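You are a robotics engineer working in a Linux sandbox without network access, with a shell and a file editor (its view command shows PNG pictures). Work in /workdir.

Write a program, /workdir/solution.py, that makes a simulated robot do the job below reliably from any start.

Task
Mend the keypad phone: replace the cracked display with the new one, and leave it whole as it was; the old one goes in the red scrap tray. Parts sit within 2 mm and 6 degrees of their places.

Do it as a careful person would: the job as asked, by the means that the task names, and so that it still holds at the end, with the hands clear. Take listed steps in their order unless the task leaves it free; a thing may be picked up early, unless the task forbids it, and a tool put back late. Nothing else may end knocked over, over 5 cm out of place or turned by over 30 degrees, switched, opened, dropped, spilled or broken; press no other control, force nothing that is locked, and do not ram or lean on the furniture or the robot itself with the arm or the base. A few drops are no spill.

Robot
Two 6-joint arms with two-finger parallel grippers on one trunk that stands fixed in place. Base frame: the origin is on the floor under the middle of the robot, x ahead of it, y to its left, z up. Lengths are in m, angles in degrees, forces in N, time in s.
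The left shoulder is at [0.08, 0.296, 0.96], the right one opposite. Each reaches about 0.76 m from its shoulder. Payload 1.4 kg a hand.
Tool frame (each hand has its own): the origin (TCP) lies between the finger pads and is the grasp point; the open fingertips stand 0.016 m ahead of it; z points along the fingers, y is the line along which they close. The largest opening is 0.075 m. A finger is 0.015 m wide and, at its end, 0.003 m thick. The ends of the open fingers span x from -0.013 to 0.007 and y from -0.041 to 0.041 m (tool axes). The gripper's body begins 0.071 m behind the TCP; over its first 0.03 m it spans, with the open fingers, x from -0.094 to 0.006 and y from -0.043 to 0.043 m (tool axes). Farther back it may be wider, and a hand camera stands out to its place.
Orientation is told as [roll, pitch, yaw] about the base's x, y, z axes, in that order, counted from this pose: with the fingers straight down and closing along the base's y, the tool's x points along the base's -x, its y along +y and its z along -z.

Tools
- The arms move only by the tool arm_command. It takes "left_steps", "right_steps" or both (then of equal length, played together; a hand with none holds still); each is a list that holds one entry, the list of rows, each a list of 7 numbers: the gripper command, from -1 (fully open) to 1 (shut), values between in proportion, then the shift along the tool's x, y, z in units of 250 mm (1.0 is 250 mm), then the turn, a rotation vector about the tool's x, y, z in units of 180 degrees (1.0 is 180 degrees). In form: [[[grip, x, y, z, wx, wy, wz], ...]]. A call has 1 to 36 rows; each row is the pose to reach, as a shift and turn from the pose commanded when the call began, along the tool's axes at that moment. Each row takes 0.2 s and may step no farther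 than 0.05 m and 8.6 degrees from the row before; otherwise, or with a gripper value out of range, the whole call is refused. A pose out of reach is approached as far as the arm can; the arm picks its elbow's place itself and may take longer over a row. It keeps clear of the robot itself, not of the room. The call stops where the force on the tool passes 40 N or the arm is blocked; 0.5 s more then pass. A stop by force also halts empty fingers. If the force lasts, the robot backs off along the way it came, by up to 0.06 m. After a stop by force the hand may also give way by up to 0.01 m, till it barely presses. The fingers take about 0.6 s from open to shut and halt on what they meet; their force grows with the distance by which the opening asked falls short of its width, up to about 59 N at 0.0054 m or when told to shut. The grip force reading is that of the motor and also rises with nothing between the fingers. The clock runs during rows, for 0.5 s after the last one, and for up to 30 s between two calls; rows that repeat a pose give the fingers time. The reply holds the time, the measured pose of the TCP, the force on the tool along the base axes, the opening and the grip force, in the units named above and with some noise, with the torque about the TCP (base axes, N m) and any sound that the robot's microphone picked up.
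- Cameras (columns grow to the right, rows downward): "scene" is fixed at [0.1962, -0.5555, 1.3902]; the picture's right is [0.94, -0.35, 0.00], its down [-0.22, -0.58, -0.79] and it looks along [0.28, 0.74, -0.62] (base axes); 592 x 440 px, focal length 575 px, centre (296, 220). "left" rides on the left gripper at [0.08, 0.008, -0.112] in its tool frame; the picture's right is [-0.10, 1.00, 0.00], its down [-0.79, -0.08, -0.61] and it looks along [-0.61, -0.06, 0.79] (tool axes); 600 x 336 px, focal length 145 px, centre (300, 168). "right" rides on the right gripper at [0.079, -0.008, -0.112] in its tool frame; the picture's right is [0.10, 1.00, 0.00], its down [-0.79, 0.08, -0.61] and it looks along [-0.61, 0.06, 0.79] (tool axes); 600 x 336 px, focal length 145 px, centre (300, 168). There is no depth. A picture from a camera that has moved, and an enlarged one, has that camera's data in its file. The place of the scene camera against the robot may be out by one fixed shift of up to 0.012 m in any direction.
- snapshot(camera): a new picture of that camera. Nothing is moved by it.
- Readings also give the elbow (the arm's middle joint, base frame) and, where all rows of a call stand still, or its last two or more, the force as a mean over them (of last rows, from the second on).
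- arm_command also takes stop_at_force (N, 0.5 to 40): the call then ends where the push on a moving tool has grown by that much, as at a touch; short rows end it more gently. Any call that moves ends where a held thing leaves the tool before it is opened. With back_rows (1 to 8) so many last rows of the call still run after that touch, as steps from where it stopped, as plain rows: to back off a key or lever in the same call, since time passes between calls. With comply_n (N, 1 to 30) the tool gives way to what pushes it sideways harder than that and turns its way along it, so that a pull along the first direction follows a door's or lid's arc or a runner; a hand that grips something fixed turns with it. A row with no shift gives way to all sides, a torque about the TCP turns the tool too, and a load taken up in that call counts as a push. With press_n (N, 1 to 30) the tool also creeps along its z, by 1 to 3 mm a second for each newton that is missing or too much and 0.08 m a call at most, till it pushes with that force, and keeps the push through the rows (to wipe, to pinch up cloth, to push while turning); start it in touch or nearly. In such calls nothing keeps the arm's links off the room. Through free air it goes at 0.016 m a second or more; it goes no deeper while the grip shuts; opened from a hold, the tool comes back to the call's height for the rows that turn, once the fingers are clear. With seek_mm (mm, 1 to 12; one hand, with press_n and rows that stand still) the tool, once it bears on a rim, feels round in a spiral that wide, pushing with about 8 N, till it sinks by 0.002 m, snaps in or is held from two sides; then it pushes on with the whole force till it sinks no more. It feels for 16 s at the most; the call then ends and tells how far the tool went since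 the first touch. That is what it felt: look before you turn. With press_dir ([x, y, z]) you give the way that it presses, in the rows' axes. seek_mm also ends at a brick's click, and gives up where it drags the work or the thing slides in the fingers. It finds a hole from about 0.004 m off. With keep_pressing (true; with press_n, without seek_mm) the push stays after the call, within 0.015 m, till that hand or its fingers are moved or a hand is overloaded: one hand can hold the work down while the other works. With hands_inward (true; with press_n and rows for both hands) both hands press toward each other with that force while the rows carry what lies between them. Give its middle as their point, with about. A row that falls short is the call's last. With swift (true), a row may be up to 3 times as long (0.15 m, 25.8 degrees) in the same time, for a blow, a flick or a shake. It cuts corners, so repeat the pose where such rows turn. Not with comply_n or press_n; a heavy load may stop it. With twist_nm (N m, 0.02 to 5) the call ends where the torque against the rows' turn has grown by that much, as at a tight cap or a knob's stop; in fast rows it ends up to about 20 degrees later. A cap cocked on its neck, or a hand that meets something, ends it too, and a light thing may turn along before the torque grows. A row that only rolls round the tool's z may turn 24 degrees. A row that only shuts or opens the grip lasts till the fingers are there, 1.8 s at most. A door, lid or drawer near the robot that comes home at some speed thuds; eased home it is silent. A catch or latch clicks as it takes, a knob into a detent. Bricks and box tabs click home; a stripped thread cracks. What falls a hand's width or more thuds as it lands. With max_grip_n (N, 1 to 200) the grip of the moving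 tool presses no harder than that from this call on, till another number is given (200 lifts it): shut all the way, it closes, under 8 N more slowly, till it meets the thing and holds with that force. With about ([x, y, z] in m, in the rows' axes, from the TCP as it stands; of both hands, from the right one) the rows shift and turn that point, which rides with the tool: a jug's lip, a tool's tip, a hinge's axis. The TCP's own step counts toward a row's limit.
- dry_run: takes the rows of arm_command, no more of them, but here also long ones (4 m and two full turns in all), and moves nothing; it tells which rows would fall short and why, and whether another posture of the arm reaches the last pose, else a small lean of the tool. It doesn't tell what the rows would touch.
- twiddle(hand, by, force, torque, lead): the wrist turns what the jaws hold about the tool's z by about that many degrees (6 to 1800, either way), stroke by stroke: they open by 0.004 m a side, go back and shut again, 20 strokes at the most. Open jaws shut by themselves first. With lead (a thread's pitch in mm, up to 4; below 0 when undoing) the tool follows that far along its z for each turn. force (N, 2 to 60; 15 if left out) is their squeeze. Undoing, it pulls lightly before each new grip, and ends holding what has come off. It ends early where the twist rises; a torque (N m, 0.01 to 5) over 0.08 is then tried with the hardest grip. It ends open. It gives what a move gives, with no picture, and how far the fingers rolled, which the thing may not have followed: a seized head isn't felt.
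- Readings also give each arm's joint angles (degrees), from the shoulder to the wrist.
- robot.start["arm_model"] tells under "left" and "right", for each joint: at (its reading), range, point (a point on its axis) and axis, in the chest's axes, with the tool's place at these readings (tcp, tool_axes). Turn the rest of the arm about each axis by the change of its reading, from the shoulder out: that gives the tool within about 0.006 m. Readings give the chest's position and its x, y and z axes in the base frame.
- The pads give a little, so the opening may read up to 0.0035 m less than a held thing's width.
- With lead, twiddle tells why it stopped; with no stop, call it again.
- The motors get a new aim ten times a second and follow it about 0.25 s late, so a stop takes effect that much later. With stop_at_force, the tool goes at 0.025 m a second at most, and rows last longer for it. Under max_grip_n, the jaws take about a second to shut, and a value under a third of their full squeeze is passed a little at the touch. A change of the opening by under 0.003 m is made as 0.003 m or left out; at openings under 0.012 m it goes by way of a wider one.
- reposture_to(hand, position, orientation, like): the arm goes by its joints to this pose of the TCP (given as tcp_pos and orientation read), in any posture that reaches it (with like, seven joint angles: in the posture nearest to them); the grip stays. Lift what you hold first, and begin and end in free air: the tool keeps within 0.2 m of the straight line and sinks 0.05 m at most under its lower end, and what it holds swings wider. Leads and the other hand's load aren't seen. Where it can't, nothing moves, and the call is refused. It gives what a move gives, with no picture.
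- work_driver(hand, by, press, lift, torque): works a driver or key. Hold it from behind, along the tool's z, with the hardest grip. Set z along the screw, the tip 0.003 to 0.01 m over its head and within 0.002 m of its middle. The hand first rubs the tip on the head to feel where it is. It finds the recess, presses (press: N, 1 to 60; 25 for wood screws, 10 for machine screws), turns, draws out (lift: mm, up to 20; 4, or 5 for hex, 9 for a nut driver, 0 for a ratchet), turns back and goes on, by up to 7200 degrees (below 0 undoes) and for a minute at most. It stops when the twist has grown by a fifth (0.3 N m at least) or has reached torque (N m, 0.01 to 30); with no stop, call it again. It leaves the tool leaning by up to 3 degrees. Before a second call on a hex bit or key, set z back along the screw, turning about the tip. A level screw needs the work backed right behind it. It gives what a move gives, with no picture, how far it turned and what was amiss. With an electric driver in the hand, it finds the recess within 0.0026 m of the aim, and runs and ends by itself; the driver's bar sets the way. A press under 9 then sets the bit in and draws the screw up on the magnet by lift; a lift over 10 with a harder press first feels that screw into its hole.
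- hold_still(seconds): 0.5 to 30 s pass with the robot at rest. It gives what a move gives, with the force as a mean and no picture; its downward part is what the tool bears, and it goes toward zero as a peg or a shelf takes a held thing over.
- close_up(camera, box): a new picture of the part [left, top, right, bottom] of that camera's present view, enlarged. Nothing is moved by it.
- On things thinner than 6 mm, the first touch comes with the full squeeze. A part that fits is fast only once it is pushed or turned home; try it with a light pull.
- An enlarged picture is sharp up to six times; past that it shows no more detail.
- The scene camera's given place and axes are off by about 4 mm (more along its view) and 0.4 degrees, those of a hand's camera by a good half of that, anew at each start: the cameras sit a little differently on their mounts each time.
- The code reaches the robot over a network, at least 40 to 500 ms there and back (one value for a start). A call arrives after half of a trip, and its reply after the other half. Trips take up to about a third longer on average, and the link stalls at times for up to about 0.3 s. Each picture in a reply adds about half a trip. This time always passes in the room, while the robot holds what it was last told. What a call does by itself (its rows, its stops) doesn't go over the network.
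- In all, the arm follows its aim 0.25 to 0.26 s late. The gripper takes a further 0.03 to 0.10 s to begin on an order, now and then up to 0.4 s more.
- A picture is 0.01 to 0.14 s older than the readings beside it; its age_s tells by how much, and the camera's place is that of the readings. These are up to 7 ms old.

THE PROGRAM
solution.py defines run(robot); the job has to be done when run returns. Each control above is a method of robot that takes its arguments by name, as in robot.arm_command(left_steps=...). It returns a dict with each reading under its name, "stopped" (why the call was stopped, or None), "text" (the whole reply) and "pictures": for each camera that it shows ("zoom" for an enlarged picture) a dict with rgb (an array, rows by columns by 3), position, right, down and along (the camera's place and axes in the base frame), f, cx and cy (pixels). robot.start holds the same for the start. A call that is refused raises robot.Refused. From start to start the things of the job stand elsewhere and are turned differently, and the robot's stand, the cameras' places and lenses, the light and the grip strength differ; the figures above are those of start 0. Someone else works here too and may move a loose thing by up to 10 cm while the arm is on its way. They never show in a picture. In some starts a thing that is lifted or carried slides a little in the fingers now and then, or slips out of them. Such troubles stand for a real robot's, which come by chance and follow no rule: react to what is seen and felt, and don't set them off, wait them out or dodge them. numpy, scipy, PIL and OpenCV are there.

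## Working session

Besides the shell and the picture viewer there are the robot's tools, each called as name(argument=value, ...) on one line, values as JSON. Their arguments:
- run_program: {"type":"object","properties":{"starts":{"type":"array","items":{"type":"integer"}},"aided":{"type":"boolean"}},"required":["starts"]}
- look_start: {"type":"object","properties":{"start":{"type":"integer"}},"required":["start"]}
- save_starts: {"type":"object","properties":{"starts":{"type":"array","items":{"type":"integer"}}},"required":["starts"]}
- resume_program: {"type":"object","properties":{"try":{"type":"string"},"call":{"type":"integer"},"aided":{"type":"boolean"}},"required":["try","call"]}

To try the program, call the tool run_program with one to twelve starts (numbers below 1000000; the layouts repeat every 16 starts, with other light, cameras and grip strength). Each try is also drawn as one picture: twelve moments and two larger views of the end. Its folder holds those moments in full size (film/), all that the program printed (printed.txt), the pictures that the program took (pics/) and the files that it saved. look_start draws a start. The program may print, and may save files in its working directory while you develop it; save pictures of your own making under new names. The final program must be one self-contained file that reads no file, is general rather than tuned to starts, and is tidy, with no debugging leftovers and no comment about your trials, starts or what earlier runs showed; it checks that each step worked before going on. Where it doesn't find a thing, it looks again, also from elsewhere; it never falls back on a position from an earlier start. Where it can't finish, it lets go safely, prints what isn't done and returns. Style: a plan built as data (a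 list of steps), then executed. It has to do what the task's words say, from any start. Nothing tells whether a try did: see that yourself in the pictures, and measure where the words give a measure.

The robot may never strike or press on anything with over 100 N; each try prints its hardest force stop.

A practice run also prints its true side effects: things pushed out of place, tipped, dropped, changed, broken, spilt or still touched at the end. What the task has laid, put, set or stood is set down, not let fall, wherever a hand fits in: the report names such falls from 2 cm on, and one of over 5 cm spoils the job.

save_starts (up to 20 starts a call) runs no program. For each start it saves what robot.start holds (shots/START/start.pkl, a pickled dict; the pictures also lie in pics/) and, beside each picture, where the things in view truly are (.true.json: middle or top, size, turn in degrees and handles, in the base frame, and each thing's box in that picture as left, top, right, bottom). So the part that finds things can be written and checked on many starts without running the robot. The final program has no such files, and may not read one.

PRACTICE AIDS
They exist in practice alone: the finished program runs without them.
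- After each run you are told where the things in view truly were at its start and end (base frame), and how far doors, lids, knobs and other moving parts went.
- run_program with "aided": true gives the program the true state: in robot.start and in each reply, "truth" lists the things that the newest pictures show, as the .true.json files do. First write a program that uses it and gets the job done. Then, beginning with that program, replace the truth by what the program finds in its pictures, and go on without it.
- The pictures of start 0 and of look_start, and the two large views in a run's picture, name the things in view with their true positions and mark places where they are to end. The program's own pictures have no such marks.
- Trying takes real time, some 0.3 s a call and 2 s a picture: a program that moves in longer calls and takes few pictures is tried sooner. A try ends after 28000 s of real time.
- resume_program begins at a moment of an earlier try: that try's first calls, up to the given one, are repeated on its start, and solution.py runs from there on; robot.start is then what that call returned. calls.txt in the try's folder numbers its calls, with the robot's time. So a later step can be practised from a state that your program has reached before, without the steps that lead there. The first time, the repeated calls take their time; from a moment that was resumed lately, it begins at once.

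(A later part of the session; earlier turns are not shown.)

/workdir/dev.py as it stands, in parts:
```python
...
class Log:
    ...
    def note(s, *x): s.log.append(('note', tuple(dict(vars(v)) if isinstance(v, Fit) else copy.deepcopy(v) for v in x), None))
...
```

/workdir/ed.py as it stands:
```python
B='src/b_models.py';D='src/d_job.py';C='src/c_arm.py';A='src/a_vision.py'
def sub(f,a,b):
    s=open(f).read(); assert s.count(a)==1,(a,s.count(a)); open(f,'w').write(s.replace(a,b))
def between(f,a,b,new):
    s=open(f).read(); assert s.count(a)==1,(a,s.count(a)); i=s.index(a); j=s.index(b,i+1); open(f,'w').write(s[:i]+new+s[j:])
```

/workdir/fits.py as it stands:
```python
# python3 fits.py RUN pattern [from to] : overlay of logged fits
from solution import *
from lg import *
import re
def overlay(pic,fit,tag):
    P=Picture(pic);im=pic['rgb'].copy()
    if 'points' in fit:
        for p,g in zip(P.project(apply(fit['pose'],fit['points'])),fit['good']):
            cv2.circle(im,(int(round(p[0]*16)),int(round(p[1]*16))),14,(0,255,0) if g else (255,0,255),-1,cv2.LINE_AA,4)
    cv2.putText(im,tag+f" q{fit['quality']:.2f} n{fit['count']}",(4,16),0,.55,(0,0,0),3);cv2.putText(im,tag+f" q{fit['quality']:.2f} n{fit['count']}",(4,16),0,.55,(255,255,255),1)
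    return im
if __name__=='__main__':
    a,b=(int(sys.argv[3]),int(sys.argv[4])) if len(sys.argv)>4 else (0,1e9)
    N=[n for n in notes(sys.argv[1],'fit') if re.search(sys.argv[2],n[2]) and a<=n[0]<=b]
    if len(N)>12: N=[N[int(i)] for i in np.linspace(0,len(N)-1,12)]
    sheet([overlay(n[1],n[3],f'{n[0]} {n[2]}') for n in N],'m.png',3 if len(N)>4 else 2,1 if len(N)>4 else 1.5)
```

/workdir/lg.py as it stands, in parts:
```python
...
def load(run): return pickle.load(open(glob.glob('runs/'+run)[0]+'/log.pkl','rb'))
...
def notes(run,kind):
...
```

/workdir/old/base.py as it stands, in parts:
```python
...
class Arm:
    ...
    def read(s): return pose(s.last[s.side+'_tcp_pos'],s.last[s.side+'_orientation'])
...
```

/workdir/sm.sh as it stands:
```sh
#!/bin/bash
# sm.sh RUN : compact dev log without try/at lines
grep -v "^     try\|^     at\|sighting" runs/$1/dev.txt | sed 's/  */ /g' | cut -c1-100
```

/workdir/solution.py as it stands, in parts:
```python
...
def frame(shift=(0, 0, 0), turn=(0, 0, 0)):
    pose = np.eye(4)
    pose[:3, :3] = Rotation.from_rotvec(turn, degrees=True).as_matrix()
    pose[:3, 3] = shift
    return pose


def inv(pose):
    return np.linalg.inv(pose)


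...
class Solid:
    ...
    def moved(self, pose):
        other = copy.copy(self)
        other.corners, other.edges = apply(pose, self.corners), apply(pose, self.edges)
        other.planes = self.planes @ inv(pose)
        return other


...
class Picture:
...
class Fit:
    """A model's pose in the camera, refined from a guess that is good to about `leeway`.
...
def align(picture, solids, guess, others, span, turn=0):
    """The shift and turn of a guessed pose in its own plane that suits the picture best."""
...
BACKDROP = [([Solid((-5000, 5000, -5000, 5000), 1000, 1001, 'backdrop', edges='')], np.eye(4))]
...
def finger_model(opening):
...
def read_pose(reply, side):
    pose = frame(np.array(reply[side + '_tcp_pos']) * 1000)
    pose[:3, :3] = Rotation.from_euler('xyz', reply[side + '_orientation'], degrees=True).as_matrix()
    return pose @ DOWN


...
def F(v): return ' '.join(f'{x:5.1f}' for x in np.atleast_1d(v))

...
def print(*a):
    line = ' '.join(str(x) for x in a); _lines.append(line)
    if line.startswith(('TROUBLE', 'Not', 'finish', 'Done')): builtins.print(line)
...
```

run_program(starts=[140,156,118,119,120,121,122,123,125,126,132,143])

```text
start 140: the program ran to its end; ended at 814 s after 529 calls; force stops 0; side effects: none; picture: runs/049_start140/film.png
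truly, at the start (base frame, m): new display middle [0.538, 0.374, 0.755], turned -86.0 degrees; keypad middle [0.55, 0.11, 0.775], turned -90.0 degrees; keypad phone body middle [0.55, 0.135, 0.766], turned -90.0 degrees; steel retainer middle [0.55, 0.155, 0.772], turned -90.0 degrees; blue front cover middle [0.55, 0.135, 0.774], turned -90.0 degrees; yellow guard middle [0.55, 0.188, 0.773], turned -90.0 degrees; yellow guard middle [0.55, 0.082, 0.773], turned -90.0 degrees; cracked display middle [0.55, 0.159, 0.771], turned -90.0 degrees; red scrap tray inside top [0.57, -0.165, 0.744], turned -90.0 degrees; display rest board middle [0.538, 0.374, 0.746], turned -90.0 degrees; red scrap tray middle [0.57, -0.165, 0.751], turned -90.0 degrees; phone repair leaflet middle [0.727, 0.186, 0.873], turned -94.0 degrees
truly, at the end (base frame, m): new display middle [0.55, 0.159, 0.771], turned -90.0 degrees; keypad middle [0.55, 0.11, 0.775], turned -90.0 degrees; keypad phone body middle [0.55, 0.135, 0.766], turned -90.0 degrees; steel retainer middle [0.55, 0.155, 0.772], turned -90.0 degrees; blue front cover middle [0.55, 0.135, 0.774], turned -90.0 degrees; yellow guard middle [0.55, 0.188, 0.773], turned -90.0 degrees; yellow guard middle [0.55, 0.082, 0.773], turned -90.0 degrees; cracked display middle [0.573, -0.165, 0.746], turned 30.0 degrees; red scrap tray inside top [0.57, -0.165, 0.744], turned -90.0 degrees; aluminium plunger middle [0.446, -0.491, 0.781], turned -90.0 degrees; aluminium plunger middle [0.446, -0.543, 0.781], turned -90.0 degrees; aluminium plunger middle [0.502, -0.491, 0.781], turned -90.0 degrees; display rest board middle [0.538, 0.374, 0.746], turned -90.0 degrees; aluminium plunger middle [0.502, -0.543, 0.781], turned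 -90.0 degrees; green cartridge middle [0.558, -0.491, 0.789], turned -90.0 degrees; cartridge board middle [0.53, -0.515, 0.749], turned -90.0 degrees
TROUBLE 129 the fingers missed the keypad
finish 528 808.0 101

start 156: the program ran to its end; ended at 1014 s after 568 calls; force stops 0; side effects: none; picture: runs/049_start156/film.png
truly, at the start (base frame, m): new display middle [0.538, 0.374, 0.755], turned -86.0 degrees; keypad middle [0.55, 0.11, 0.775], turned -90.0 degrees; keypad phone body middle [0.55, 0.135, 0.766], turned -90.0 degrees; blue front cover middle [0.55, 0.135, 0.774], turned -90.0 degrees; yellow guard middle [0.55, 0.188, 0.773], turned -90.0 degrees; yellow guard middle [0.55, 0.082, 0.773], turned -90.0 degrees; cracked display middle [0.55, 0.159, 0.771], turned -90.0 degrees; red scrap tray inside top [0.57, -0.165, 0.744], turned -90.0 degrees; red scrap tray middle [0.57, -0.165, 0.751], turned -90.0 degrees; display rest board middle [0.538, 0.374, 0.746], turned -90.0 degrees; phone repair leaflet middle [0.727, 0.186, 0.873], turned -94.0 degrees
truly, at the end (base frame, m): new display middle [0.55, 0.159, 0.771], turned -90.0 degrees; keypad middle [0.55, 0.11, 0.775], turned -90.0 degrees; keypad phone body middle [0.55, 0.135, 0.766], turned -90.0 degrees; steel retainer middle [0.55, 0.154, 0.772], turned -90.0 degrees; blue front cover middle [0.55, 0.135, 0.774], turned -90.0 degrees; yellow guard middle [0.55, 0.188, 0.773], turned -90.0 degrees; yellow guard middle [0.55, 0.082, 0.773], turned -90.0 degrees; cracked display middle [0.572, -0.164, 0.746], turned 0.0 degrees; red scrap tray inside top [0.57, -0.165, 0.744], turned -90.0 degrees; aluminium plunger middle [0.446, -0.491, 0.781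], turned -90.0 degrees; aluminium plunger middle [0.446, -0.543, 0.781], turned -90.0 degrees; aluminium plunger middle [0.502, -0.491, 0.781], turned -90.0 degrees; display rest board middle [0.538, 0.374, 0.746], turned -90.0 degrees; aluminium plunger middle [0.502, -0.543, 0.781], turned -90.0 degrees; green cartridge middle [0.558, -0.491, 0.789], turned -90.0 degrees; cartridge board middle [0.53, -0.515, 0.749], turned -90.0 degrees
TROUBLE 134 the fingers missed the keypad
TROUBLE 226 the fingers missed the cracked display
finish 567 1006.7 104

start 118: the program ran to its end; ended at 155 s after 105 calls; force stops 0; side effects: none; picture: runs/049_start118/film.png
truly, at the start (base frame, m): new display middle [0.402, 0.251, 0.755], turned -102.0 degrees; keypad middle [0.5, 0.11, 0.775], turned -90.0 degrees; keypad phone body middle [0.5, 0.135, 0.766], turned -90.0 degrees; steel retainer middle [0.5, 0.155, 0.772], turned -90.0 degrees; blue front cover middle [0.5, 0.135, 0.774], turned -90.0 degrees; yellow guard middle [0.5, 0.188, 0.773], turned -90.0 degrees; yellow guard middle [0.5, 0.082, 0.773], turned -90.0 degrees; cracked display middle [0.5, 0.159, 0.771], turned -90.0 degrees; red scrap tray inside top [0.52, -0.165, 0.744], turned -90.0 degrees; display rest board middle [0.402, 0.251, 0.746], turned -106.0 degrees; red scrap tray middle [0.52, -0.165, 0.751], turned -90.0 degrees; phone repair leaflet middle [0.671, 0.146, 0.873], turned -92.0 degrees
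truly, at the end (base frame, m): new display middle [0.402, 0.251, 0.755], turned -102.0 degrees; keypad middle [0.5, 0.11, 0.775], turned -90.0 degrees; keypad phone body middle [0.5, 0.135, 0.766], turned -90.0 degrees; steel retainer middle [0.5, 0.155, 0.772], turned -90.0 degrees; blue front cover middle [0.5, 0.135, 0.774], turned -90.0 degrees; yellow guard middle [0.5, 0.188, 0.773], turned -90.0 degrees; yellow guard middle [0.5, 0.082, 0.773], turned -90.0 degrees; cracked display middle [0.5, 0.159, 0.771], turned -90.0 degrees; red scrap tray inside top [0.52, -0.165, 0.744], turned -90.0 degrees; aluminium plunger middle [0.396, -0.491, 0.781], turned -90.0 degrees; display rest board middle [0.402, 0.251, 0.746], turned -106.0 degrees; aluminium plunger middle [0.396, -0.543, 0.781], turned -90.0 degrees; aluminium plunger middle [0.452, -0.491, 0.781], turned -90.0 degrees; aluminium plunger middle [0.452, -0.543, 0.781], turned -90.0 degrees; green cartridge middle [0.508, -0.491, 0.789], turned -90.0 degrees; cartridge board middle [0.48, -0.515, 0.749], turned -90.0 degrees
TROUBLE 13 the hand camera could not make out the jig
TROUBLE 23 the hand camera could not make out the jig
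TROUBLE 33 the hand camera could not make out the jig
TROUBLE 43 the hand camera could not make out the jig
TROUBLE 53 the hand camera could not make out the jig
TROUBLE 63 the hand camera could not make out the jig
TROUBLE 73 the hand camera could not make out the jig
TROUBLE 83 the hand camera could not make out the jig
TROUBLE 93 the hand camera could not make out the jig
TROUBLE 103 the hand camera could not make out the jig
Not done: take_bearings; find board; find new display; find tray; make_room; take_off top guard; take_off bottom guard; take_off cover; take_off keypad; take_off retainer; scrap cracked display; put_on new display; put_on retainer; put_on keypad; put_on cover; put_on top guard; put_on bottom guard; check cover; finish

start 119: the program ran to its end; ended at 634 s after 445 calls; force stops 0; side effects: none; picture: runs/049_start119/film.png
truly, at the start (base frame, m): new display middle [0.393, 0.247, 0.755], turned -89.0 degrees; keypad middle [0.4, 0.01, 0.775], turned -90.0 degrees; keypad phone body middle [0.4, 0.035, 0.766], turned -90.0 degrees; blue front cover middle [0.4, 0.035, 0.774], turned -90.0 degrees; yellow guard middle [0.4, 0.088, 0.773], turned -90.0 degrees; yellow guard middle [0.4, -0.018, 0.773], turned -90.0 degrees; cracked display middle [0.4, 0.059, 0.771], turned -90.0 degrees; red scrap tray inside top [0.42, -0.265, 0.744], turned -90.0 degrees; display rest board middle [0.393, 0.247, 0.746], turned -93.0 degrees; red scrap tray middle [0.42, -0.265, 0.751], turned -90.0 degrees; phone repair leaflet middle [0.575, 0.058, 0.873], turned -91.0 degrees
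truly, at the end (base frame, m): new display middle [0.4, 0.059, 0.771], turned -90.0 degrees; keypad middle [0.4, 0.01, 0.775], turned -90.0 degrees; keypad phone body middle [0.4, 0.035, 0.766], turned -90.0 degrees; steel retainer middle [0.4, 0.055, 0.772], turned -90.0 degrees; blue front cover middle [0.4, 0.035, 0.774], turned -90.0 degrees; yellow guard middle [0.4, 0.088, 0.773], turned -90.0 degrees; yellow guard middle [0.4, -0.018, 0.773], turned -90.0 degrees; cracked display middle [0.421, -0.266, 0.746], turned -90.0 degrees; red scrap tray inside top [0.42, -0.265, 0.744], turned -90.0 degrees; display rest board middle [0.393, 0.247, 0.746], turned -93.0 degrees; red scrap tray middle [0.42, -0.265, 0.751], turned -90.0 degrees; aluminium plunger middle [0.296, -0.591, 0.781], turned -90.0 degrees; aluminium plunger middle [0.352, -0.591, 0.781], turned -90.0 degrees; green cartridge middle [0.408, -0.591, 0.789], turned -90.0 degrees; aluminium plunger middle [0.296, -0.643, 0.781], turned -90.0 degrees; blue cartridge middle [0.464, -0.591, 0.789], turned -90.0 degrees
TROUBLE 201 the fingers missed the cracked display
finish 444 627.0 64

start 120: the program ran to its end; ended at 739 s after 422 calls; force stops 0; side effects: none; picture: runs/049_start120/film.png
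truly, at the start (base frame, m): new display middle [0.344, 0.187, 0.755], turned -70.0 degrees; keypad middle [0.45, 0.06, 0.775], turned -90.0 degrees; keypad phone body middle [0.45, 0.085, 0.766], turned -90.0 degrees; blue front cover middle [0.45, 0.085, 0.774], turned -90.0 degrees; yellow guard middle [0.45, 0.138, 0.773], turned -90.0 degrees; yellow guard middle [0.45, 0.032, 0.773], turned -90.0 degrees; cracked display middle [0.45, 0.109, 0.771], turned -90.0 degrees; red scrap tray inside top [0.47, -0.215, 0.744], turned -90.0 degrees; display rest board middle [0.344, 0.187, 0.746], turned -74.0 degrees; red scrap tray middle [0.47, -0.215, 0.751], turned -90.0 degrees; phone repair leaflet middle [0.618, 0.109, 0.873], turned -94.0 degrees
truly, at the end (base frame, m): new display middle [0.45, 0.109, 0.771], turned -90.0 degrees; keypad middle [0.45, 0.06, 0.775], turned -90.0 degrees; keypad phone body middle [0.45, 0.085, 0.766], turned -90.0 degrees; steel retainer middle [0.45, 0.104, 0.772], turned -90.0 degrees; blue front cover middle [0.45, 0.085, 0.774], turned -90.0 degrees; yellow guard middle [0.45, 0.138, 0.773], turned -90.0 degrees; yellow guard middle [0.45, 0.032, 0.773], turned -90.0 degrees; cracked display middle [0.472, -0.217, 0.746], turned -90.0 degrees; red scrap tray inside top [0.47, -0.215, 0.744], turned -90.0 degrees; aluminium plunger middle [0.346, -0.541, 0.781], turned -90.0 degrees; display rest board middle [0.344, 0.187, 0.746], turned -74.0 degrees; aluminium plunger middle [0.402, -0.541, 0.781], turned -90.0 degrees; aluminium plunger middle [0.346, -0.593, 0.781], turned -90.0 degrees; green cartridge middle [0.458, -0.541, 0.789], turned -90.0 degrees; red scrap tray middle [0.47, -0.215, 0.751], turned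 -90.0 degrees; aluminium plunger middle [0.402, -0.593, 0.781], turned -90.0 degrees
finish 421 731.9 62

start 121: the program ran to its end; ended at 697 s after 401 calls; force stops 0; side effects: none; picture: runs/049_start121/film.png
truly, at the start (base frame, m): new display middle [0.38, 0.249, 0.755], turned -54.0 degrees; keypad middle [0.4, 0.01, 0.775], turned -90.0 degrees; keypad phone body middle [0.4, 0.035, 0.766], turned -90.0 degrees; blue front cover middle [0.4, 0.035, 0.774], turned -90.0 degrees; yellow guard middle [0.4, 0.088, 0.773], turned -90.0 degrees; yellow guard middle [0.4, -0.018, 0.773], turned -90.0 degrees; cracked display middle [0.4, 0.059, 0.771], turned -90.0 degrees; red scrap tray inside top [0.42, -0.265, 0.744], turned -90.0 degrees; red scrap tray middle [0.42, -0.265, 0.751], turned -90.0 degrees; display rest board middle [0.38, 0.249, 0.746], turned -58.0 degrees; phone repair leaflet middle [0.578, 0.036, 0.873], turned -86.0 degrees
truly, at the end (base frame, m): new display middle [0.4, 0.059, 0.771], turned -90.0 degrees; keypad middle [0.4, 0.01, 0.775], turned -90.0 degrees; keypad phone body middle [0.4, 0.035, 0.766], turned -90.0 degrees; steel retainer middle [0.4, 0.055, 0.772], turned -90.0 degrees; blue front cover middle [0.4, 0.035, 0.774], turned -90.0 degrees; yellow guard middle [0.4, 0.088, 0.773], turned -90.0 degrees; yellow guard middle [0.4, -0.018, 0.773], turned -90.0 degrees; cracked display middle [0.42, -0.265, 0.746], turned -90.0 degrees; red scrap tray inside top [0.42, -0.265, 0.744], turned -90.0 degrees; display rest board middle [0.38, 0.249, 0.746], turned -58.0 degrees; red scrap tray middle [0.42, -0.265, 0.751], turned -90.0 degrees; aluminium plunger middle [0.296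, -0.591, 0.781], turned -90.0 degrees; aluminium plunger middle [0.352, -0.591, 0.781], turned -90.0 degrees; green cartridge middle [0.408, -0.591, 0.789], turned -90.0 degrees; aluminium plunger middle [0.296, -0.643, 0.781], turned -90.0 degrees; blue cartridge middle [0.464, -0.591, 0.789], turned -90.0 degrees
finish 400 689.6 62

start 122: the program ran to its end; ended at 770 s after 468 calls; force stops 0; side effects: none; picture: runs/049_start122/film.png
truly, at the start (base frame, m): new display middle [0.388, 0.253, 0.755], turned -94.0 degrees; keypad middle [0.5, 0.11, 0.775], turned -90.0 degrees; keypad phone body middle [0.5, 0.135, 0.766], turned -90.0 degrees; steel retainer middle [0.5, 0.155, 0.772], turned -90.0 degrees; blue front cover middle [0.5, 0.135, 0.774], turned -90.0 degrees; yellow guard middle [0.5, 0.188, 0.773], turned -90.0 degrees; yellow guard middle [0.5, 0.082, 0.773], turned -90.0 degrees; cracked display middle [0.5, 0.159, 0.771], turned -90.0 degrees; red scrap tray inside top [0.52, -0.165, 0.744], turned -90.0 degrees; display rest board middle [0.388, 0.253, 0.746], turned -98.0 degrees; red scrap tray middle [0.52, -0.165, 0.751], turned -90.0 degrees; phone repair leaflet middle [0.668, 0.198, 0.873], turned -90.0 degrees
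truly, at the end (base frame, m): new display middle [0.5, 0.159, 0.771], turned -90.0 degrees; keypad middle [0.5, 0.11, 0.775], turned -90.0 degrees; keypad phone body middle [0.5, 0.135, 0.766], turned -90.0 degrees; steel retainer middle [0.5, 0.155, 0.772], turned -90.0 degrees; blue front cover middle [0.5, 0.135, 0.774], turned -90.0 degrees; yellow guard middle [0.5, 0.188, 0.773], turned -90.0 degrees; yellow guard middle [0.5, 0.082, 0.773], turned -90.0 degrees; cracked display middle [0.52, -0.164, 0.746], turned -90.0 degrees; red scrap tray inside top [0.52, -0.165, 0.744], turned -90.0 degrees; display rest board middle [0.388, 0.253, 0.746], turned -98.0 degrees; aluminium plunger middle [0.396, -0.491, 0.781], turned -90.0 degrees; aluminium plunger middle [0.396, -0.543, 0.781], turned -90.0 degrees; aluminium plunger middle [0.452, -0.491, 0.781], turned -90.0 degrees; aluminium plunger middle [0.452, -0.543, 0.781], turned -90.0 degrees; green cartridge middle [0.508, -0.491, 0.789], turned -90.0 degrees; cartridge board middle [0.48, -0.515, 0.749], turned -90.0 degrees
TROUBLE 185 the fingers missed the cracked display
finish 467 763.1 78

start 123: the program ran to its end; ended at 824 s after 558 calls; force stops 0; side effects: none; picture: runs/049_start123/film.png
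truly, at the start (base frame, m): new display middle [0.344, 0.187, 0.755], turned -89.0 degrees; keypad middle [0.45, 0.01, 0.775], turned -90.0 degrees; keypad phone body middle [0.45, 0.035, 0.766], turned -90.0 degrees; blue front cover middle [0.45, 0.035, 0.774], turned -90.0 degrees; yellow guard middle [0.45, 0.088, 0.773], turned -90.0 degrees; yellow guard middle [0.45, -0.018, 0.773], turned -90.0 degrees; cracked display middle [0.45, 0.059, 0.771], turned -90.0 degrees; red scrap tray inside top [0.47, -0.265, 0.744], turned -90.0 degrees; display rest board middle [0.344, 0.187, 0.746], turned -93.0 degrees; phone repair leaflet middle [0.628, 0.09, 0.873], turned -84.0 degrees; red scrap tray middle [0.47, -0.265, 0.751], turned -90.0 degrees
truly, at the end (base frame, m): new display middle [0.45, 0.059, 0.771], turned -91.0 degrees; keypad middle [0.45, 0.01, 0.775], turned -90.0 degrees; keypad phone body middle [0.45, 0.035, 0.766], turned -90.0 degrees; steel retainer middle [0.45, 0.055, 0.772], turned -90.0 degrees; blue front cover middle [0.45, 0.035, 0.774], turned -90.0 degrees; yellow guard middle [0.45, 0.088, 0.773], turned -90.0 degrees; yellow guard middle [0.45, -0.018, 0.773], turned -90.0 degrees; cracked display middle [0.471, -0.267, 0.746], turned -90.0 degrees; red scrap tray inside top [0.47, -0.265, 0.744], turned -90.0 degrees; display rest board middle [0.344, 0.187, 0.746], turned -93.0 degrees; aluminium plunger middle [0.346, -0.591, 0.781], turned -90.0 degrees; red scrap tray middle [0.47, -0.265, 0.751], turned -90.0 degrees; aluminium plunger middle [0.402, -0.591, 0.781], turned -90.0 degrees; green cartridge middle [0.458, -0.591, 0.789], turned -90.0 degrees; aluminium plunger middle [0.346, -0.643, 0.781], turned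 -90.0 degrees; aluminium plunger middle [0.402, -0.643, 0.781], turned -90.0 degrees
TROUBLE 201 the fingers missed the cracked display
TROUBLE 226 the fingers missed the cracked display
TROUBLE 238 the fingers missed the cracked display
TROUBLE 339 the new display did not go home
TROUBLE 412 the keypad was not where it had been
finish 557 817.3 84

start 125: the program ran to its end; ended at 675 s after 453 calls; force stops 0; side effects: none; picture: runs/049_start125/film.png
truly, at the start (base frame, m): new display middle [0.406, 0.118, 0.755], turned -91.0 degrees; keypad middle [0.45, -0.09, 0.775], turned -90.0 degrees; keypad phone body middle [0.45, -0.065, 0.766], turned -90.0 degrees; blue front cover middle [0.45, -0.065, 0.774], turned -90.0 degrees; yellow guard middle [0.45, -0.012, 0.773], turned -90.0 degrees; yellow guard middle [0.45, -0.118, 0.773], turned -90.0 degrees; cracked display middle [0.45, -0.041, 0.771], turned -90.0 degrees; red scrap tray inside top [0.47, -0.365, 0.744], turned -90.0 degrees; display rest board middle [0.406, 0.118, 0.746], turned -95.0 degrees; red scrap tray middle [0.47, -0.365, 0.751], turned -90.0 degrees; phone repair leaflet middle [0.635, -0.049, 0.873], turned -90.0 degrees
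truly, at the end (base frame, m): new display middle [0.45, -0.041, 0.771], turned -90.0 degrees; keypad middle [0.45, -0.09, 0.775], turned -90.0 degrees; keypad phone body middle [0.45, -0.065, 0.766], turned -90.0 degrees; steel retainer middle [0.45, -0.046, 0.772], turned -90.0 degrees; blue front cover middle [0.45, -0.065, 0.774], turned -90.0 degrees; yellow guard middle [0.45, -0.012, 0.773], turned -90.0 degrees; yellow guard middle [0.45, -0.118, 0.773], turned -90.0 degrees; cracked display middle [0.471, -0.367, 0.746], turned -90.0 degrees; red scrap tray inside top [0.47, -0.365, 0.744], turned -90.0 degrees; red scrap tray middle [0.47, -0.365, 0.751], turned -90.0 degrees; display rest board middle [0.406, 0.118, 0.746], turned -95.0 degrees; aluminium plunger middle [0.346, -0.691, 0.781], turned -90.0 degrees; aluminium plunger middle [0.402, -0.691, 0.781], turned -90.0 degrees; green cartridge middle [0.458, -0.691, 0.789], turned -90.0 degrees; aluminium plunger middle [0.346, -0.743, 0.781], turned -90.0 degrees; aluminium plunger middle [0.402, -0.743, 0.781], turned -90.0 degrees
truly, parts that move: light switch rocker turns from -7 (shut) to 7 (open) degrees: 7 at the start, 7 to 7 on the way, 7 at the end
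TROUBLE 199 the fingers missed the cracked display
finish 452 668.2 76

start 126: the program ran to its end; ended at 636 s after 407 calls; force stops 0; side effects: none; picture: runs/049_start126/film.png
truly, at the start (base frame, m): new display middle [0.308, 0.246, 0.755], turned -105.0 degrees; keypad middle [0.4, 0.06, 0.775], turned -90.0 degrees; keypad phone body middle [0.4, 0.085, 0.766], turned -90.0 degrees; steel retainer middle [0.4, 0.105, 0.772], turned -90.0 degrees; blue front cover middle [0.4, 0.085, 0.774], turned -90.0 degrees; yellow guard middle [0.4, 0.138, 0.773], turned -90.0 degrees; yellow guard middle [0.4, 0.032, 0.773], turned -90.0 degrees; cracked display middle [0.4, 0.109, 0.771], turned -90.0 degrees; red scrap tray inside top [0.42, -0.215, 0.744], turned -90.0 degrees; display rest board middle [0.308, 0.246, 0.746], turned -109.0 degrees; phone repair leaflet middle [0.575, 0.095, 0.873], turned -84.0 degrees; red scrap tray middle [0.42, -0.215, 0.751], turned -90.0 degrees
truly, at the end (base frame, m): new display middle [0.4, 0.109, 0.771], turned -90.0 degrees; keypad middle [0.4, 0.06, 0.775], turned -90.0 degrees; keypad phone body middle [0.4, 0.085, 0.766], turned -90.0 degrees; steel retainer middle [0.4, 0.105, 0.772], turned -90.0 degrees; blue front cover middle [0.4, 0.085, 0.774], turned -90.0 degrees; yellow guard middle [0.4, 0.138, 0.773], turned -90.0 degrees; yellow guard middle [0.4, 0.032, 0.773], turned -90.0 degrees; cracked display middle [0.422, -0.215, 0.746], turned -90.0 degrees; red scrap tray inside top [0.42, -0.215, 0.744], turned -90.0 degrees; display rest board middle [0.308, 0.246, 0.746], turned -109.0 degrees; aluminium plunger middle [0.296, -0.541, 0.781], turned -90.0 degrees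; aluminium plunger middle [0.352, -0.541, 0.781], turned -90.0 degrees; green cartridge middle [0.408, -0.541, 0.789], turned -90.0 degrees; aluminium plunger middle [0.296, -0.593, 0.781], turned -90.0 degrees; red scrap tray middle [0.42, -0.215, 0.751], turned -90.0 degrees; aluminium plunger middle [0.352, -0.593, 0.781], turned -90.0 degrees
finish 406 629.2 58

start 132: the program ran to its end; ended at 845 s after 582 calls; force stops 0; side effects: none; picture: runs/049_start132/film.png
truly, at the start (base frame, m): new display middle [0.509, 0.215, 0.755], turned -119.0 degrees; keypad middle [0.5, 0.01, 0.775], turned -90.0 degrees; keypad phone body middle [0.5, 0.035, 0.766], turned -90.0 degrees; blue front cover middle [0.5, 0.035, 0.774], turned -90.0 degrees; yellow guard middle [0.5, 0.088, 0.773], turned -90.0 degrees; yellow guard middle [0.5, -0.018, 0.773], turned -90.0 degrees; cracked display middle [0.5, 0.059, 0.771], turned -90.0 degrees; red scrap tray inside top [0.52, -0.265, 0.744], turned -90.0 degrees; display rest board middle [0.509, 0.215, 0.746], turned -123.0 degrees; phone repair leaflet middle [0.688, 0.001, 0.873], turned -90.0 degrees; red scrap tray middle [0.52, -0.265, 0.751], turned -90.0 degrees
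truly, at the end (base frame, m): new display middle [0.5, 0.059, 0.771], turned -90.0 degrees; keypad middle [0.5, 0.01, 0.775], turned -90.0 degrees; keypad phone body middle [0.5, 0.035, 0.766], turned -90.0 degrees; steel retainer middle [0.5, 0.055, 0.772], turned -90.0 degrees; blue front cover middle [0.5, 0.035, 0.774], turned -90.0 degrees; yellow guard middle [0.5, 0.088, 0.773], turned -90.0 degrees; yellow guard middle [0.5, -0.018, 0.773], turned -91.0 degrees; cracked display middle [0.519, -0.265, 0.746], turned -90.0 degrees; red scrap tray inside top [0.52, -0.265, 0.744], turned -90.0 degrees; aluminium plunger middle [0.396, -0.591, 0.781], turned -90.0 degrees; red scrap tray middle [0.52, -0.265, 0.751], turned -90.0 degrees; aluminium plunger middle [0.452, -0.591, 0.781], turned -90.0 degrees; aluminium plunger middle [0.396, -0.643, 0.781], turned -90.0 degrees; display rest board middle [0.509, 0.215, 0.746], turned -123.0 degrees; green cartridge middle [0.508, -0.591, 0.789], turned -90.0 degrees; aluminium plunger middle [0.452, -0.643, 0.781], turned -90.0 degrees
TROUBLE 213 the fingers missed the cracked display
TROUBLE 281 the cracked display slipped out of the fingers
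finish 581 838.3 109

start 143: the program ran to its end; ended at 823 s after 460 calls; force stops 0; side effects: none; picture: runs/049_start143/film.png
truly, at the start (base frame, m): new display middle [0.344, 0.105, 0.755], turned -117.0 degrees; keypad middle [0.45, -0.04, 0.775], turned -90.0 degrees; keypad phone body middle [0.45, -0.015, 0.766], turned -90.0 degrees; steel retainer middle [0.45, 0.004, 0.772], turned -90.0 degrees; blue front cover middle [0.45, -0.015, 0.774], turned -90.0 degrees; yellow guard middle [0.45, 0.038, 0.773], turned -90.0 degrees; yellow guard middle [0.45, -0.068, 0.773], turned -90.0 degrees; cracked display middle [0.45, 0.009, 0.771], turned -90.0 degrees; red scrap tray inside top [0.47, -0.315, 0.744], turned -90.0 degrees; display rest board middle [0.344, 0.105, 0.746], turned -121.0 degrees; red scrap tray middle [0.47, -0.315, 0.751], turned -90.0 degrees; phone repair leaflet middle [0.635, -0.012, 0.873], turned -87.0 degrees
truly, at the end (base frame, m): new display middle [0.45, 0.009, 0.771], turned -90.0 degrees; keypad middle [0.45, -0.04, 0.775], turned -90.0 degrees; keypad phone body middle [0.45, -0.015, 0.766], turned -90.0 degrees; steel retainer middle [0.45, 0.004, 0.772], turned -90.0 degrees; blue front cover middle [0.45, -0.015, 0.774], turned -90.0 degrees; yellow guard middle [0.45, 0.038, 0.773], turned -90.0 degrees; yellow guard middle [0.45, -0.068, 0.773], turned -90.0 degrees; cracked display middle [0.47, -0.317, 0.746], turned -90.0 degrees; red scrap tray inside top [0.47, -0.315, 0.744], turned -90.0 degrees; red scrap tray middle [0.47, -0.315, 0.751], turned -90.0 degrees; display rest board middle [0.344, 0.105, 0.746], turned -121.0 degrees; aluminium plunger middle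 [0.346, -0.641, 0.781], turned -90.0 degrees; aluminium plunger middle [0.402, -0.641, 0.781], turned -90.0 degrees; green cartridge middle [0.458, -0.641, 0.789], turned -90.0 degrees; aluminium plunger middle [0.346, -0.693, 0.781], turned -90.0 degrees; aluminium plunger middle [0.402, -0.693, 0.781], turned -90.0 degrees
finish 459 815.1 64
```

```bash
cd /workdir; head -20 runs/049_start118/dev.txt; grep -h " eye" runs/04[89]_*/dev.txt runs/039_*/dev.txt | awk '{print $NF}' | sort -n | tr '\n' ' '; python3 fits.py 049_start118 "." 1 13
```

```text
find_phone 0 0.0 0
     sighting 0.58 [491. 139.] -90
     sighting 0.37 [254. 103.] -90
     sighting 0.36 [608.  22.] 0
take_bearings 4 5.8 2
  eye  82.2   6.3 -111.4 -28.4 -31.3  91.7 0.55
  eye  82.3   6.3 -111.0 -28.4 -31.3  91.7 0.46
  eye  81.1   5.7 -109.5 -28.4 -31.3  91.7 0.52
TROUBLE 13 the hand camera could not make out the jig
take_bearings 13 19.4 5
  eye  81.8   6.1 -110.7 -28.4 -31.3  91.7 0.52
  eye  82.1   9.4 -111.2 -28.4 -31.3  91.7 0.48
  eye  82.3   6.4 -111.5 -28.4 -31.3  91.7 0.57
TROUBLE 23 the hand camera could not make out the jig
take_bearings 23 33.8 9
  eye  82.3   6.4 -111.4 -28.4 -31.3  91.7 0.51
  eye  81.6   9.6 -110.4 -28.4 -31.3  91.7 0.41
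  eye  81.6   6.0 -110.4 -28.4 -31.3  91.7 0.55
TROUBLE 33 the hand camera could not make out the jig
take_bearings 33 48.3 13
0.4 0.41 0.41 0.41 0.41 0.41 0.42 0.43 0.45 0.46 0.46 0.47 0.47 0.48 0.48 0.48 0.49 0.51 0.52 0.52 0.54 0.54 0.55 0.55 0.55 0.56 0.56 0.57 0.57 0.57 0.67 0.7 0.71 0.72 0.72 0.73 0.74 0.75 0.76 0.77 0.77 0.78 0.79 0.8 0.8 0.8 0.8 0.81 0.81 0.81 0.82 0.82 0.82 0.82 0.83 0.83 0.83 0.83 0.84 0.85 0.85 0.85 0.85 0.85 0.86 0.87 0.87 0.88 0.88 0.88 0.88 0.88 0.88 0.88 0.88 0.89 0.89 0.9 0.9 0.9 0.91 0.91 0.95 0.95 0.96 0.97 0.97 0.97 0.98 0.98 0.99 0.99 
```

View /workdir/m.png

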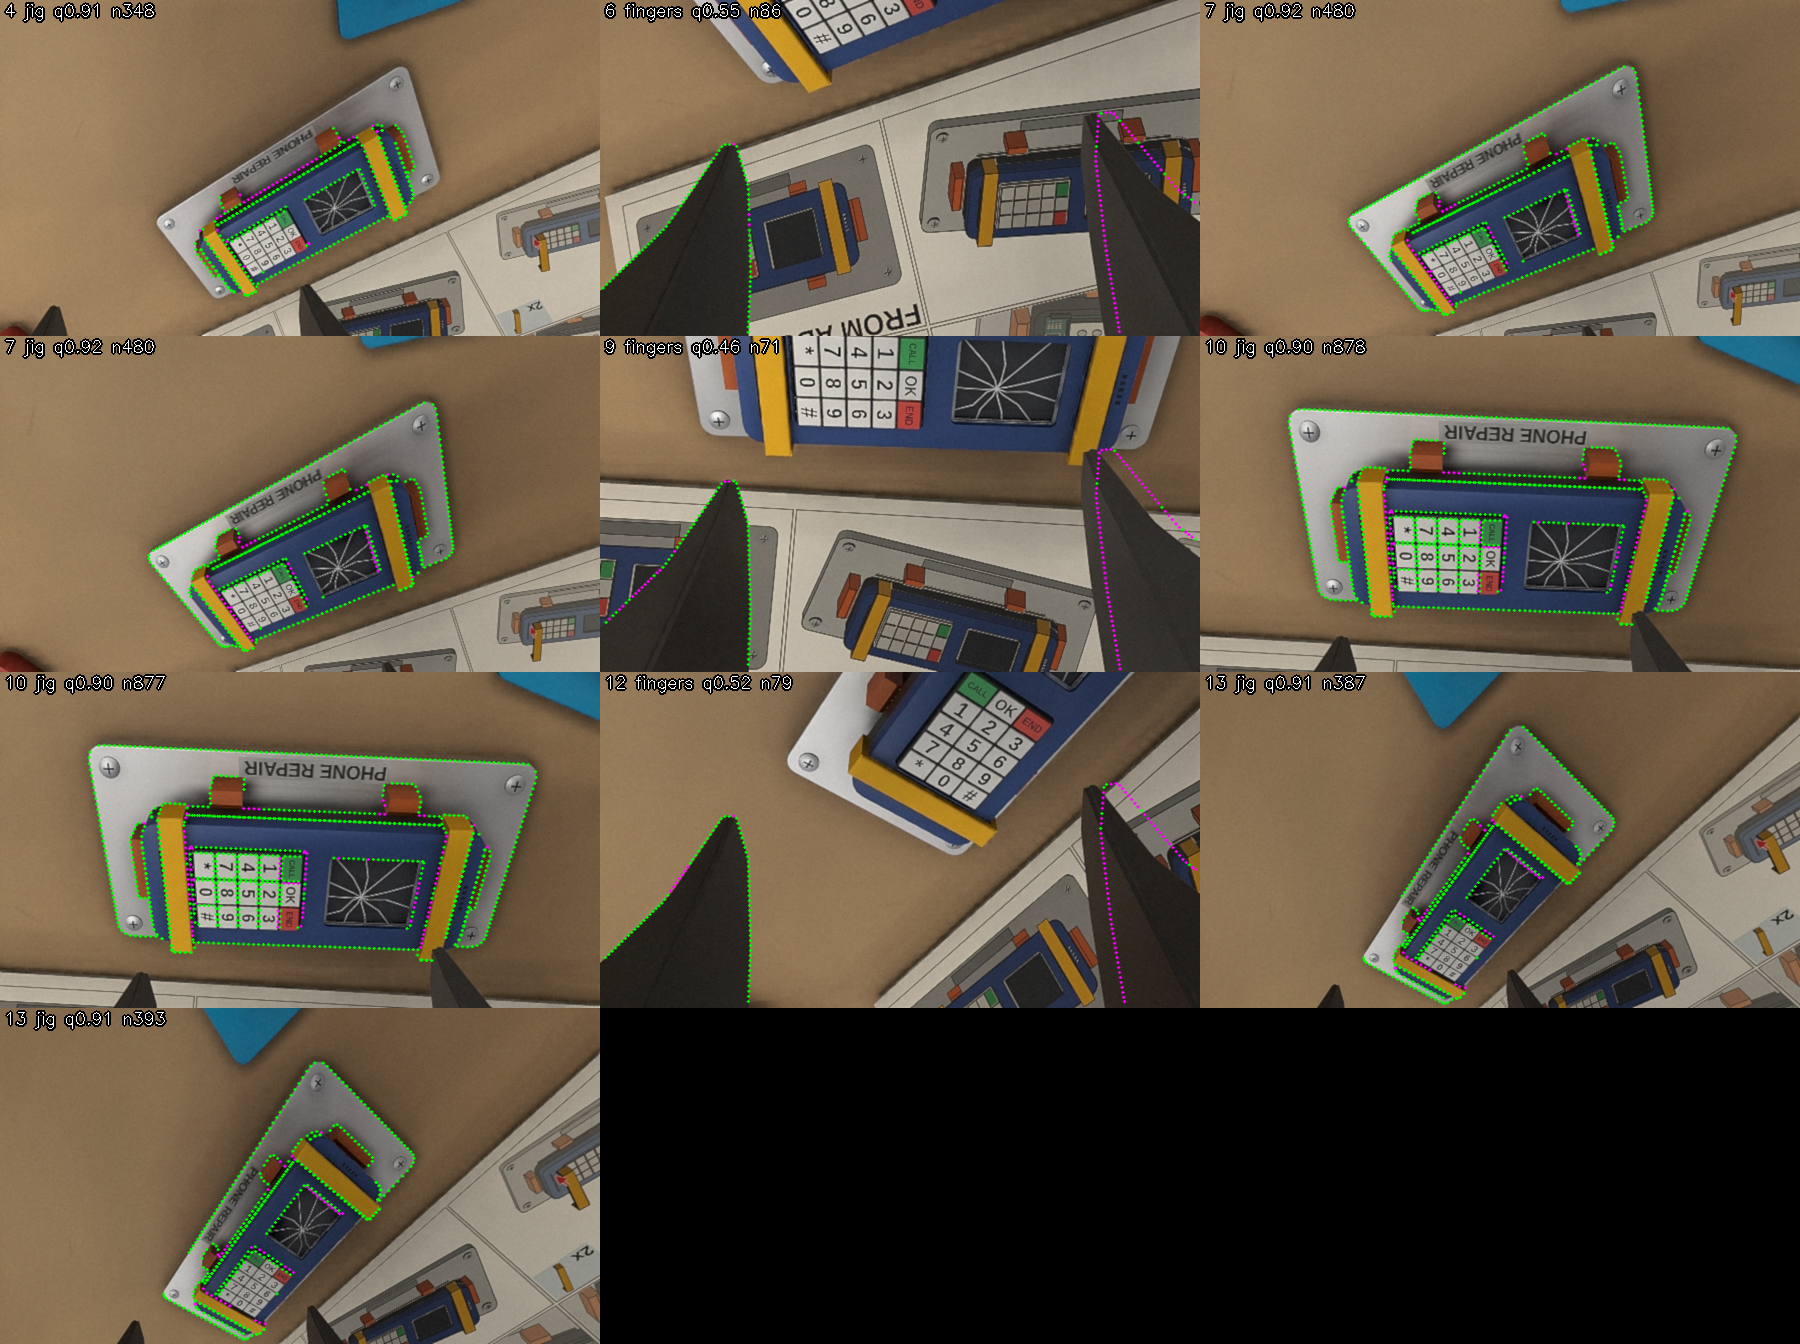

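```bash
cd /workdir && cat > t24.py <<'E'
from solution import *
from builtins import print
from lg import *
def calib(picture,eye,width):
    fingers, fits = finger_model(width), []
    for back in (-8,-4,0,4,8):
        ahead = frame((0, 0, 150))
        facing = inv(ahead) @ frame((0,0,back)) @ inv(eye)
        guess = align(picture, [solid.moved(facing) for solid in fingers], ahead, BACKDROP, 7) @ facing
        fits.append(Fit(picture, fingers, guess, BACKDROP, (3, 3, 3, .1, .1, .1), (12, 12, 8, 5, 3, 2)))
    return fits
for d in sorted(glob.glob('runs/04[89]_*')+glob.glob('runs/039_*')):
    N=[n for n in notes(d[5:],'fit') if n[2]=='fingers'][:3]
    st,log=load(d[5:])
    for k,pic,_,fit,guess in N:
        side='left' if inv(guess)[1,3]>0 else 'right'
        eye=inv(read_pose(st,side))@Picture(st['pictures'][side]).pose
        fits=calib(Picture(pic),eye,75)
        best=max(fits,key=lambda f:f.quality)
        dd=inv(best.pose)[:3,3]-inv(fit['pose'])[:3,3]
        off=(inv(eye)@inv(best.pose))[:3,3]
        if best.quality<.76 or abs(dd).max()>.3 or abs(off).max()>5:
            print(d[-3:],side[0],'%.2f'%fit['quality'],np.round([f.quality for f in fits],2),'diff',F(dd),'off',F(off))
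E
python3 t24.py
```

```text
101 l 0.72 [0.44 0.46 0.71 0.73 0.54] diff   0.0   0.0  -0.1 off  -3.8   0.7  -2.6
103 r 0.70 [0.7  0.7  0.69 0.33 0.24] diff   0.0   0.0   0.1 off  -2.4   2.7   2.1
105 r 0.75 [0.28 0.75 0.74 0.74 0.75] diff   0.1  -0.0  -0.1 off   0.9  -1.4  -1.4
110 r 0.76 [0.4  0.76 0.76 0.79 0.78] diff   0.1  -0.0  -0.3 off  -1.8  -1.7  -4.2
113 r 0.88 [0.36 0.88 0.88 0.88 0.89] diff   0.0   0.0  -0.1 off  -0.6   0.5  -5.3
114 l 0.67 [0.7  0.69 0.67 0.21 0.2 ] diff  -0.0  -0.0   0.2 off   0.1  -0.8   4.6
115 l 0.74 [0.75 0.75 0.74 0.72 0.52] diff  -0.1  -0.0   0.4 off  -1.1   1.4  -0.0
116 l 0.72 [0.76 0.74 0.72 0.4  0.31] diff  -0.1  -0.0   0.5 off   1.4   0.3   1.2
116 r 0.83 [0.37 0.39 0.81 0.82 0.81] diff  -0.1   0.0   0.1 off   1.0  -1.0  -5.9
124 r 0.98 [0.43 0.43 0.98 0.99 0.98] diff  -0.1   0.0   0.1 off  -3.2  -2.4  -5.5
118 l 0.55 [0.46 0.46 0.52 0.84 0.84] diff   3.4   1.9  -5.7 off  -1.4  -0.8  -8.3
118 l 0.46 [0.36 0.46 0.48 0.92 0.93] diff   3.4   1.9  -6.1 off  -1.4  -0.8  -8.3
118 l 0.52 [0.38 0.46 0.49 0.97 0.97] diff   4.5   2.5  -7.5 off  -1.4  -0.9  -8.3
119 r 0.73 [0.3  0.75 0.74 0.73 0.37] diff  -0.1   0.0   0.2 off  -0.1  -1.4  -1.1
121 r 0.71 [0.69 0.7  0.71 0.7  0.69] diff  -0.0   0.0   0.0 off   2.0   0.6   1.5
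126 l 0.82 [0.37 0.82 0.82 0.82 0.83] diff   0.1   0.0  -0.3 off   1.2   1.5  -3.1
156 r 0.99 [0.99 0.99 0.99 0.53 0.36] diff  -0.0  -0.0   0.1 off   0.9  -1.9   5.6
```

```bash
cd /workdir && cat > /tmp/e2.py <<'E'
from ed import *
between(D,"        fingers, ahead = finger_model(arm.width), frame((0, 0, 150))","        self.robot.note('fit', 'fingers'","""        fingers, ahead, fits = finger_model(arm.width), frame((0, 0, 150)), []
        for back in range(-10, 11, 5):
            facing = inv(ahead) @ frame((0, 0, back)) @ inv(arm.eye)
            guess = align(picture, [solid.moved(facing) for solid in fingers], ahead, BACKDROP, 7) @ facing
            fits.append(Fit(picture, fingers, guess, BACKDROP, (3, 3, 3, .1, .1, .1), (12, 12, 8, 5, 3, 2)))
        fit = max(fits, key=lambda fit: fit.quality)
""")
E
python3 /tmp/e2.py; python3 - <<'E'
import glob,numpy as np,collections
np.set_printoptions(suppress=True,precision=2,linewidth=200)
D=collections.defaultdict(list)
for f in glob.glob('runs/049_*/dev.txt'):
    fin=False
    for l in open(f):
        if l.startswith('check'): fin=True
        if l.startswith('   home'):
            w=l.split();D[(fin,' '.join(w[1:-8]))].append([float(x) for x in w[-8:]])
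for k,v in sorted(D.items()):
    v=np.array(v);print(k,len(v),'mean',v[:,:6].mean(0),'max',abs(v[:,:6]).max(0),'minq',v[:,6:].min(0))
E
./sm.sh 049_start123 | sed -n '/^put_on new/,/^put_on retainer/p'; ./sm.sh 049_start132 | sed -n '/slipped/,/^put_on new/p' | grep -v strewn
```

```text
(False, 'bottom guard') 11 mean [ 0.07  0.02  0.04 -0.04  0.05 -0.06] max [0.3 0.1 0.5 0.4 0.6 0.4] minq [ 0.99 73.  ]
(False, 'cover') 11 mean [-0.03  0.02  0.05  0.02 -0.06  0.04] max [0.2 0.1 0.3 0.1 0.3 0.2] minq [  0.89 214.  ]
(False, 'retainer') 11 mean [ 0.04 -0.02  0.15 -0.02 -0.04  0.01] max [0.4 0.1 0.4 0.2 0.5 0.2] minq [ 0.63 88.  ]
(False, 'top guard') 11 mean [-0.09  0.01  0.1  -0.02 -0.04 -0.01] max [0.3 0.1 0.3 0.1 0.3 0.2] minq [  0.99 131.  ]
(True, 'bottom guard') 11 mean [ 0.12 -0.01 -0.03  0.02  0.03 -0.16] max [0.3 0.1 0.1 0.2 0.1 0.9] minq [ 0.76 59.  ]
(True, 'cover') 11 mean [ 0.07  0.01 -0.25  0.14  0.06  0.08] max [0.3 0.2 0.6 0.5 0.5 0.4] minq [ 0.85 81.  ]
(True, 'keypad') 11 mean [ 0.06 -0.07  0.05  0.08  0.01 -0.02] max [0.3 0.3 0.3 0.2 0.2 0.2] minq [ 0.8 32. ]
(True, 'top guard') 11 mean [-0.12 -0.01 -0.03 -0.01 -0.02 -0.03] max [0.2 0.2 0.3 0.1 0.1 0.3] minq [ 0.75 45.  ]
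put_on new display 308 459.5 49
 carry new display left 0.0 0.0 0.0 3.0
 grip 32.4 -1.1 -1.9 -1.3 -0.3 -0.0 0.1
 pull -2.2 16 
 held -0.0 -0.1 0.4 -0.1 0.6 0.0 1.0
 offered 0.2 0.7 1.1 0.1 -0.2 -0.0 0.82 0.95 7.1
 askew -0.1 1.1 0.0 -0.0 -0.0 1.3 0.88 0.88
TROUBLE 339 the new display did not go home
put_on new display 339 507.1 52
 sides {False: np.float64(0.0), True: np.float64(14.1526865796787)}
 carry new display left 0.0 0.0 0.0 0.0
 askew -0.3 1.1 0.0 -0.0 -0.0 1.2 0.88 0.88
 askew -0.3 1.3 0.7 1.6 -0.2 2.2 0.97 0.88
 askew -0.6 1.3 0.9 1.9 0.0 2.3 0.98 0.78
 askew -0.6 1.3 0.9 2.1 -0.0 2.3 0.95 0.77
 askew -0.7 1.3 1.0 2.1 0.0 2.4 0.97 0.8
 grip 33.6 -0.1 -2.1 -0.9 -0.5 0.3 -0.6
 pull -2.6 21 
 held wide 0.47
 held 0.7 0.1 -0.3 0.0 -1.1 -0.2 0.47
 offered 0.2 0.1 0.1 0.2 0.6 -0.3 0.88 0.95 8.1
 askew -0.2 0.2 0.0 -0.0 -0.0 -0.4 0.95 0.95
put_on retainer new display 378 561.1 58
TROUBLE 281 the cracked display slipped out of the fingers
scrap cracked display 281 423.8 62
 found cracked display 139.9 -42.9 -0.5 -0.4 -0.3 -29.3 True
 sides {False: np.float64(0.0), True: np.float64(84.28211886930512)}
 carry cracked display right 0.0 0.0 180.0 0.0
 askew 163.1 -42.5 -29.5 0.1 -0.2 -29.2 1.0 0.0
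 askew 162.8 -42.0 -29.6 0.3 -0.1 -29.3 0.98 0.0
 askew 162.5 -42.5 -29.4 0.1 -0.0 -29.2 0.98 0.0
 grip 32.2 1.1 0.0 0.3 -0.2 -0.3 -0.0
 pull -1.4 26 
 held -0.4 -0.0 -0.2 0.0 0.0 0.0 0.99
 held 0.0 0.0 0.1 -0.0 -0.0 0.0 0.98
 down 0 0.0 -0.6 -0.8 -0.2 -0.1 -0.2 -0.3 0.7 6.8
put_on new display 328 485.4 73
```

```bash
cd /workdir && python3 - <<'E'
import glob
for f in sorted(glob.glob('runs/04[89]_*/dev.txt')+glob.glob('runs/039_*/dev.txt')):
    L=open(f).read().split('\n');out=[];name=None;first=True
    for i,l in enumerate(L):
        if l.startswith('  carry'): name=l.split()[1]
        if l.startswith('   grip'):
            miss=L[i+1].startswith('TROUBLE')
            if (name=='cracked' and first) or miss:
                p=L[i-1].split()
                out.append(f"{name[:3]} {p[0]}{p[3]}>{l.split()[4]} w{l.split()[1]}{'!' if miss else ''}")
            if name=='cracked' and not miss: first=False
    print(f[14:17],' | '.join(out))
E
```

```text
100 cra at0.1>-0.9 w32.1
101 cra at0.4>-0.4 w32.1
102 cra at-0.2>-0.7 w32.2
103 cra at0.1>-0.1 w32.1
104 cra try2.2>2.0 w32.2! | cra at-0.4>-0.3 w32.2
108 cra at-0.2>-0.5 w32.0
109 cra at0.3>-0.2 w32.2
111 cra at-0.3>-0.2 w32.1
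105 cra at0.3>0.4 w32.0
106 key at-0.1>-1.2 w35.6! | cra at-0.4>-1.6 w35.3! | cra at0.4>0.4 w32.1
107 cra at-0.1>-2.5 w35.4! | cra at-0.3>-1.8 w35.4! | cra try-1.9>-1.8 w35.4! | cra at0.3>0.1 w32.2
110 cra at-0.3>-0.7 w32.0 | cra try1.8>1.5 w32.0!
112 cra at-0.1>0.1 w32.2
113 cra at0.3>-0.6 w32.1
114 cra at-0.3>-0.4 w32.1
115 cra at0.4>-0.4 w32.1
116 cra at-0.1>-0.5 w32.0
117 cra at0.2>-1.7 w35.2! | cra at0.3>0.9 w32.1
124 cra at0.2>0.3 w32.0
127 cra try1.1>1.2 w32.0! | cra at0.4>0.6 w32.2
118 
119 cra try1.0>1.1 w32.0! | cra try1.7>0.9 w32.0
120 cra at0.0>0.1 w32.2
121 cra at0.1>0.1 w32.1
122 cra at-0.0>-1.5 w35.4! | cra at-0.5>-0.4 w32.1
123 cra at-0.3>-1.6 w35.2! | cra at-0.1>-1.9 w35.2! | cra at0.1>-1.7 w35.2! | cra at-0.1>-0.3 w32.0
125 cra at-0.1>-1.5 w35.2! | cra at-0.3>-0.5 w32.0
126 cra at0.5>-0.2 w32.2
132 cra try-1.9>-0.8 w35.3! | cra at0.2>-0.2 w32.2
140 key at0.9>-2.8 w40.5! | cra at0.1>-0.0 w32.1
143 cra at-0.1>-0.3 w32.1
156 key at-0.8>-2.6 w40.3! | cra at-0.6>-1.4 w35.2! | cra at-0.2>-0.1 w31.9
```

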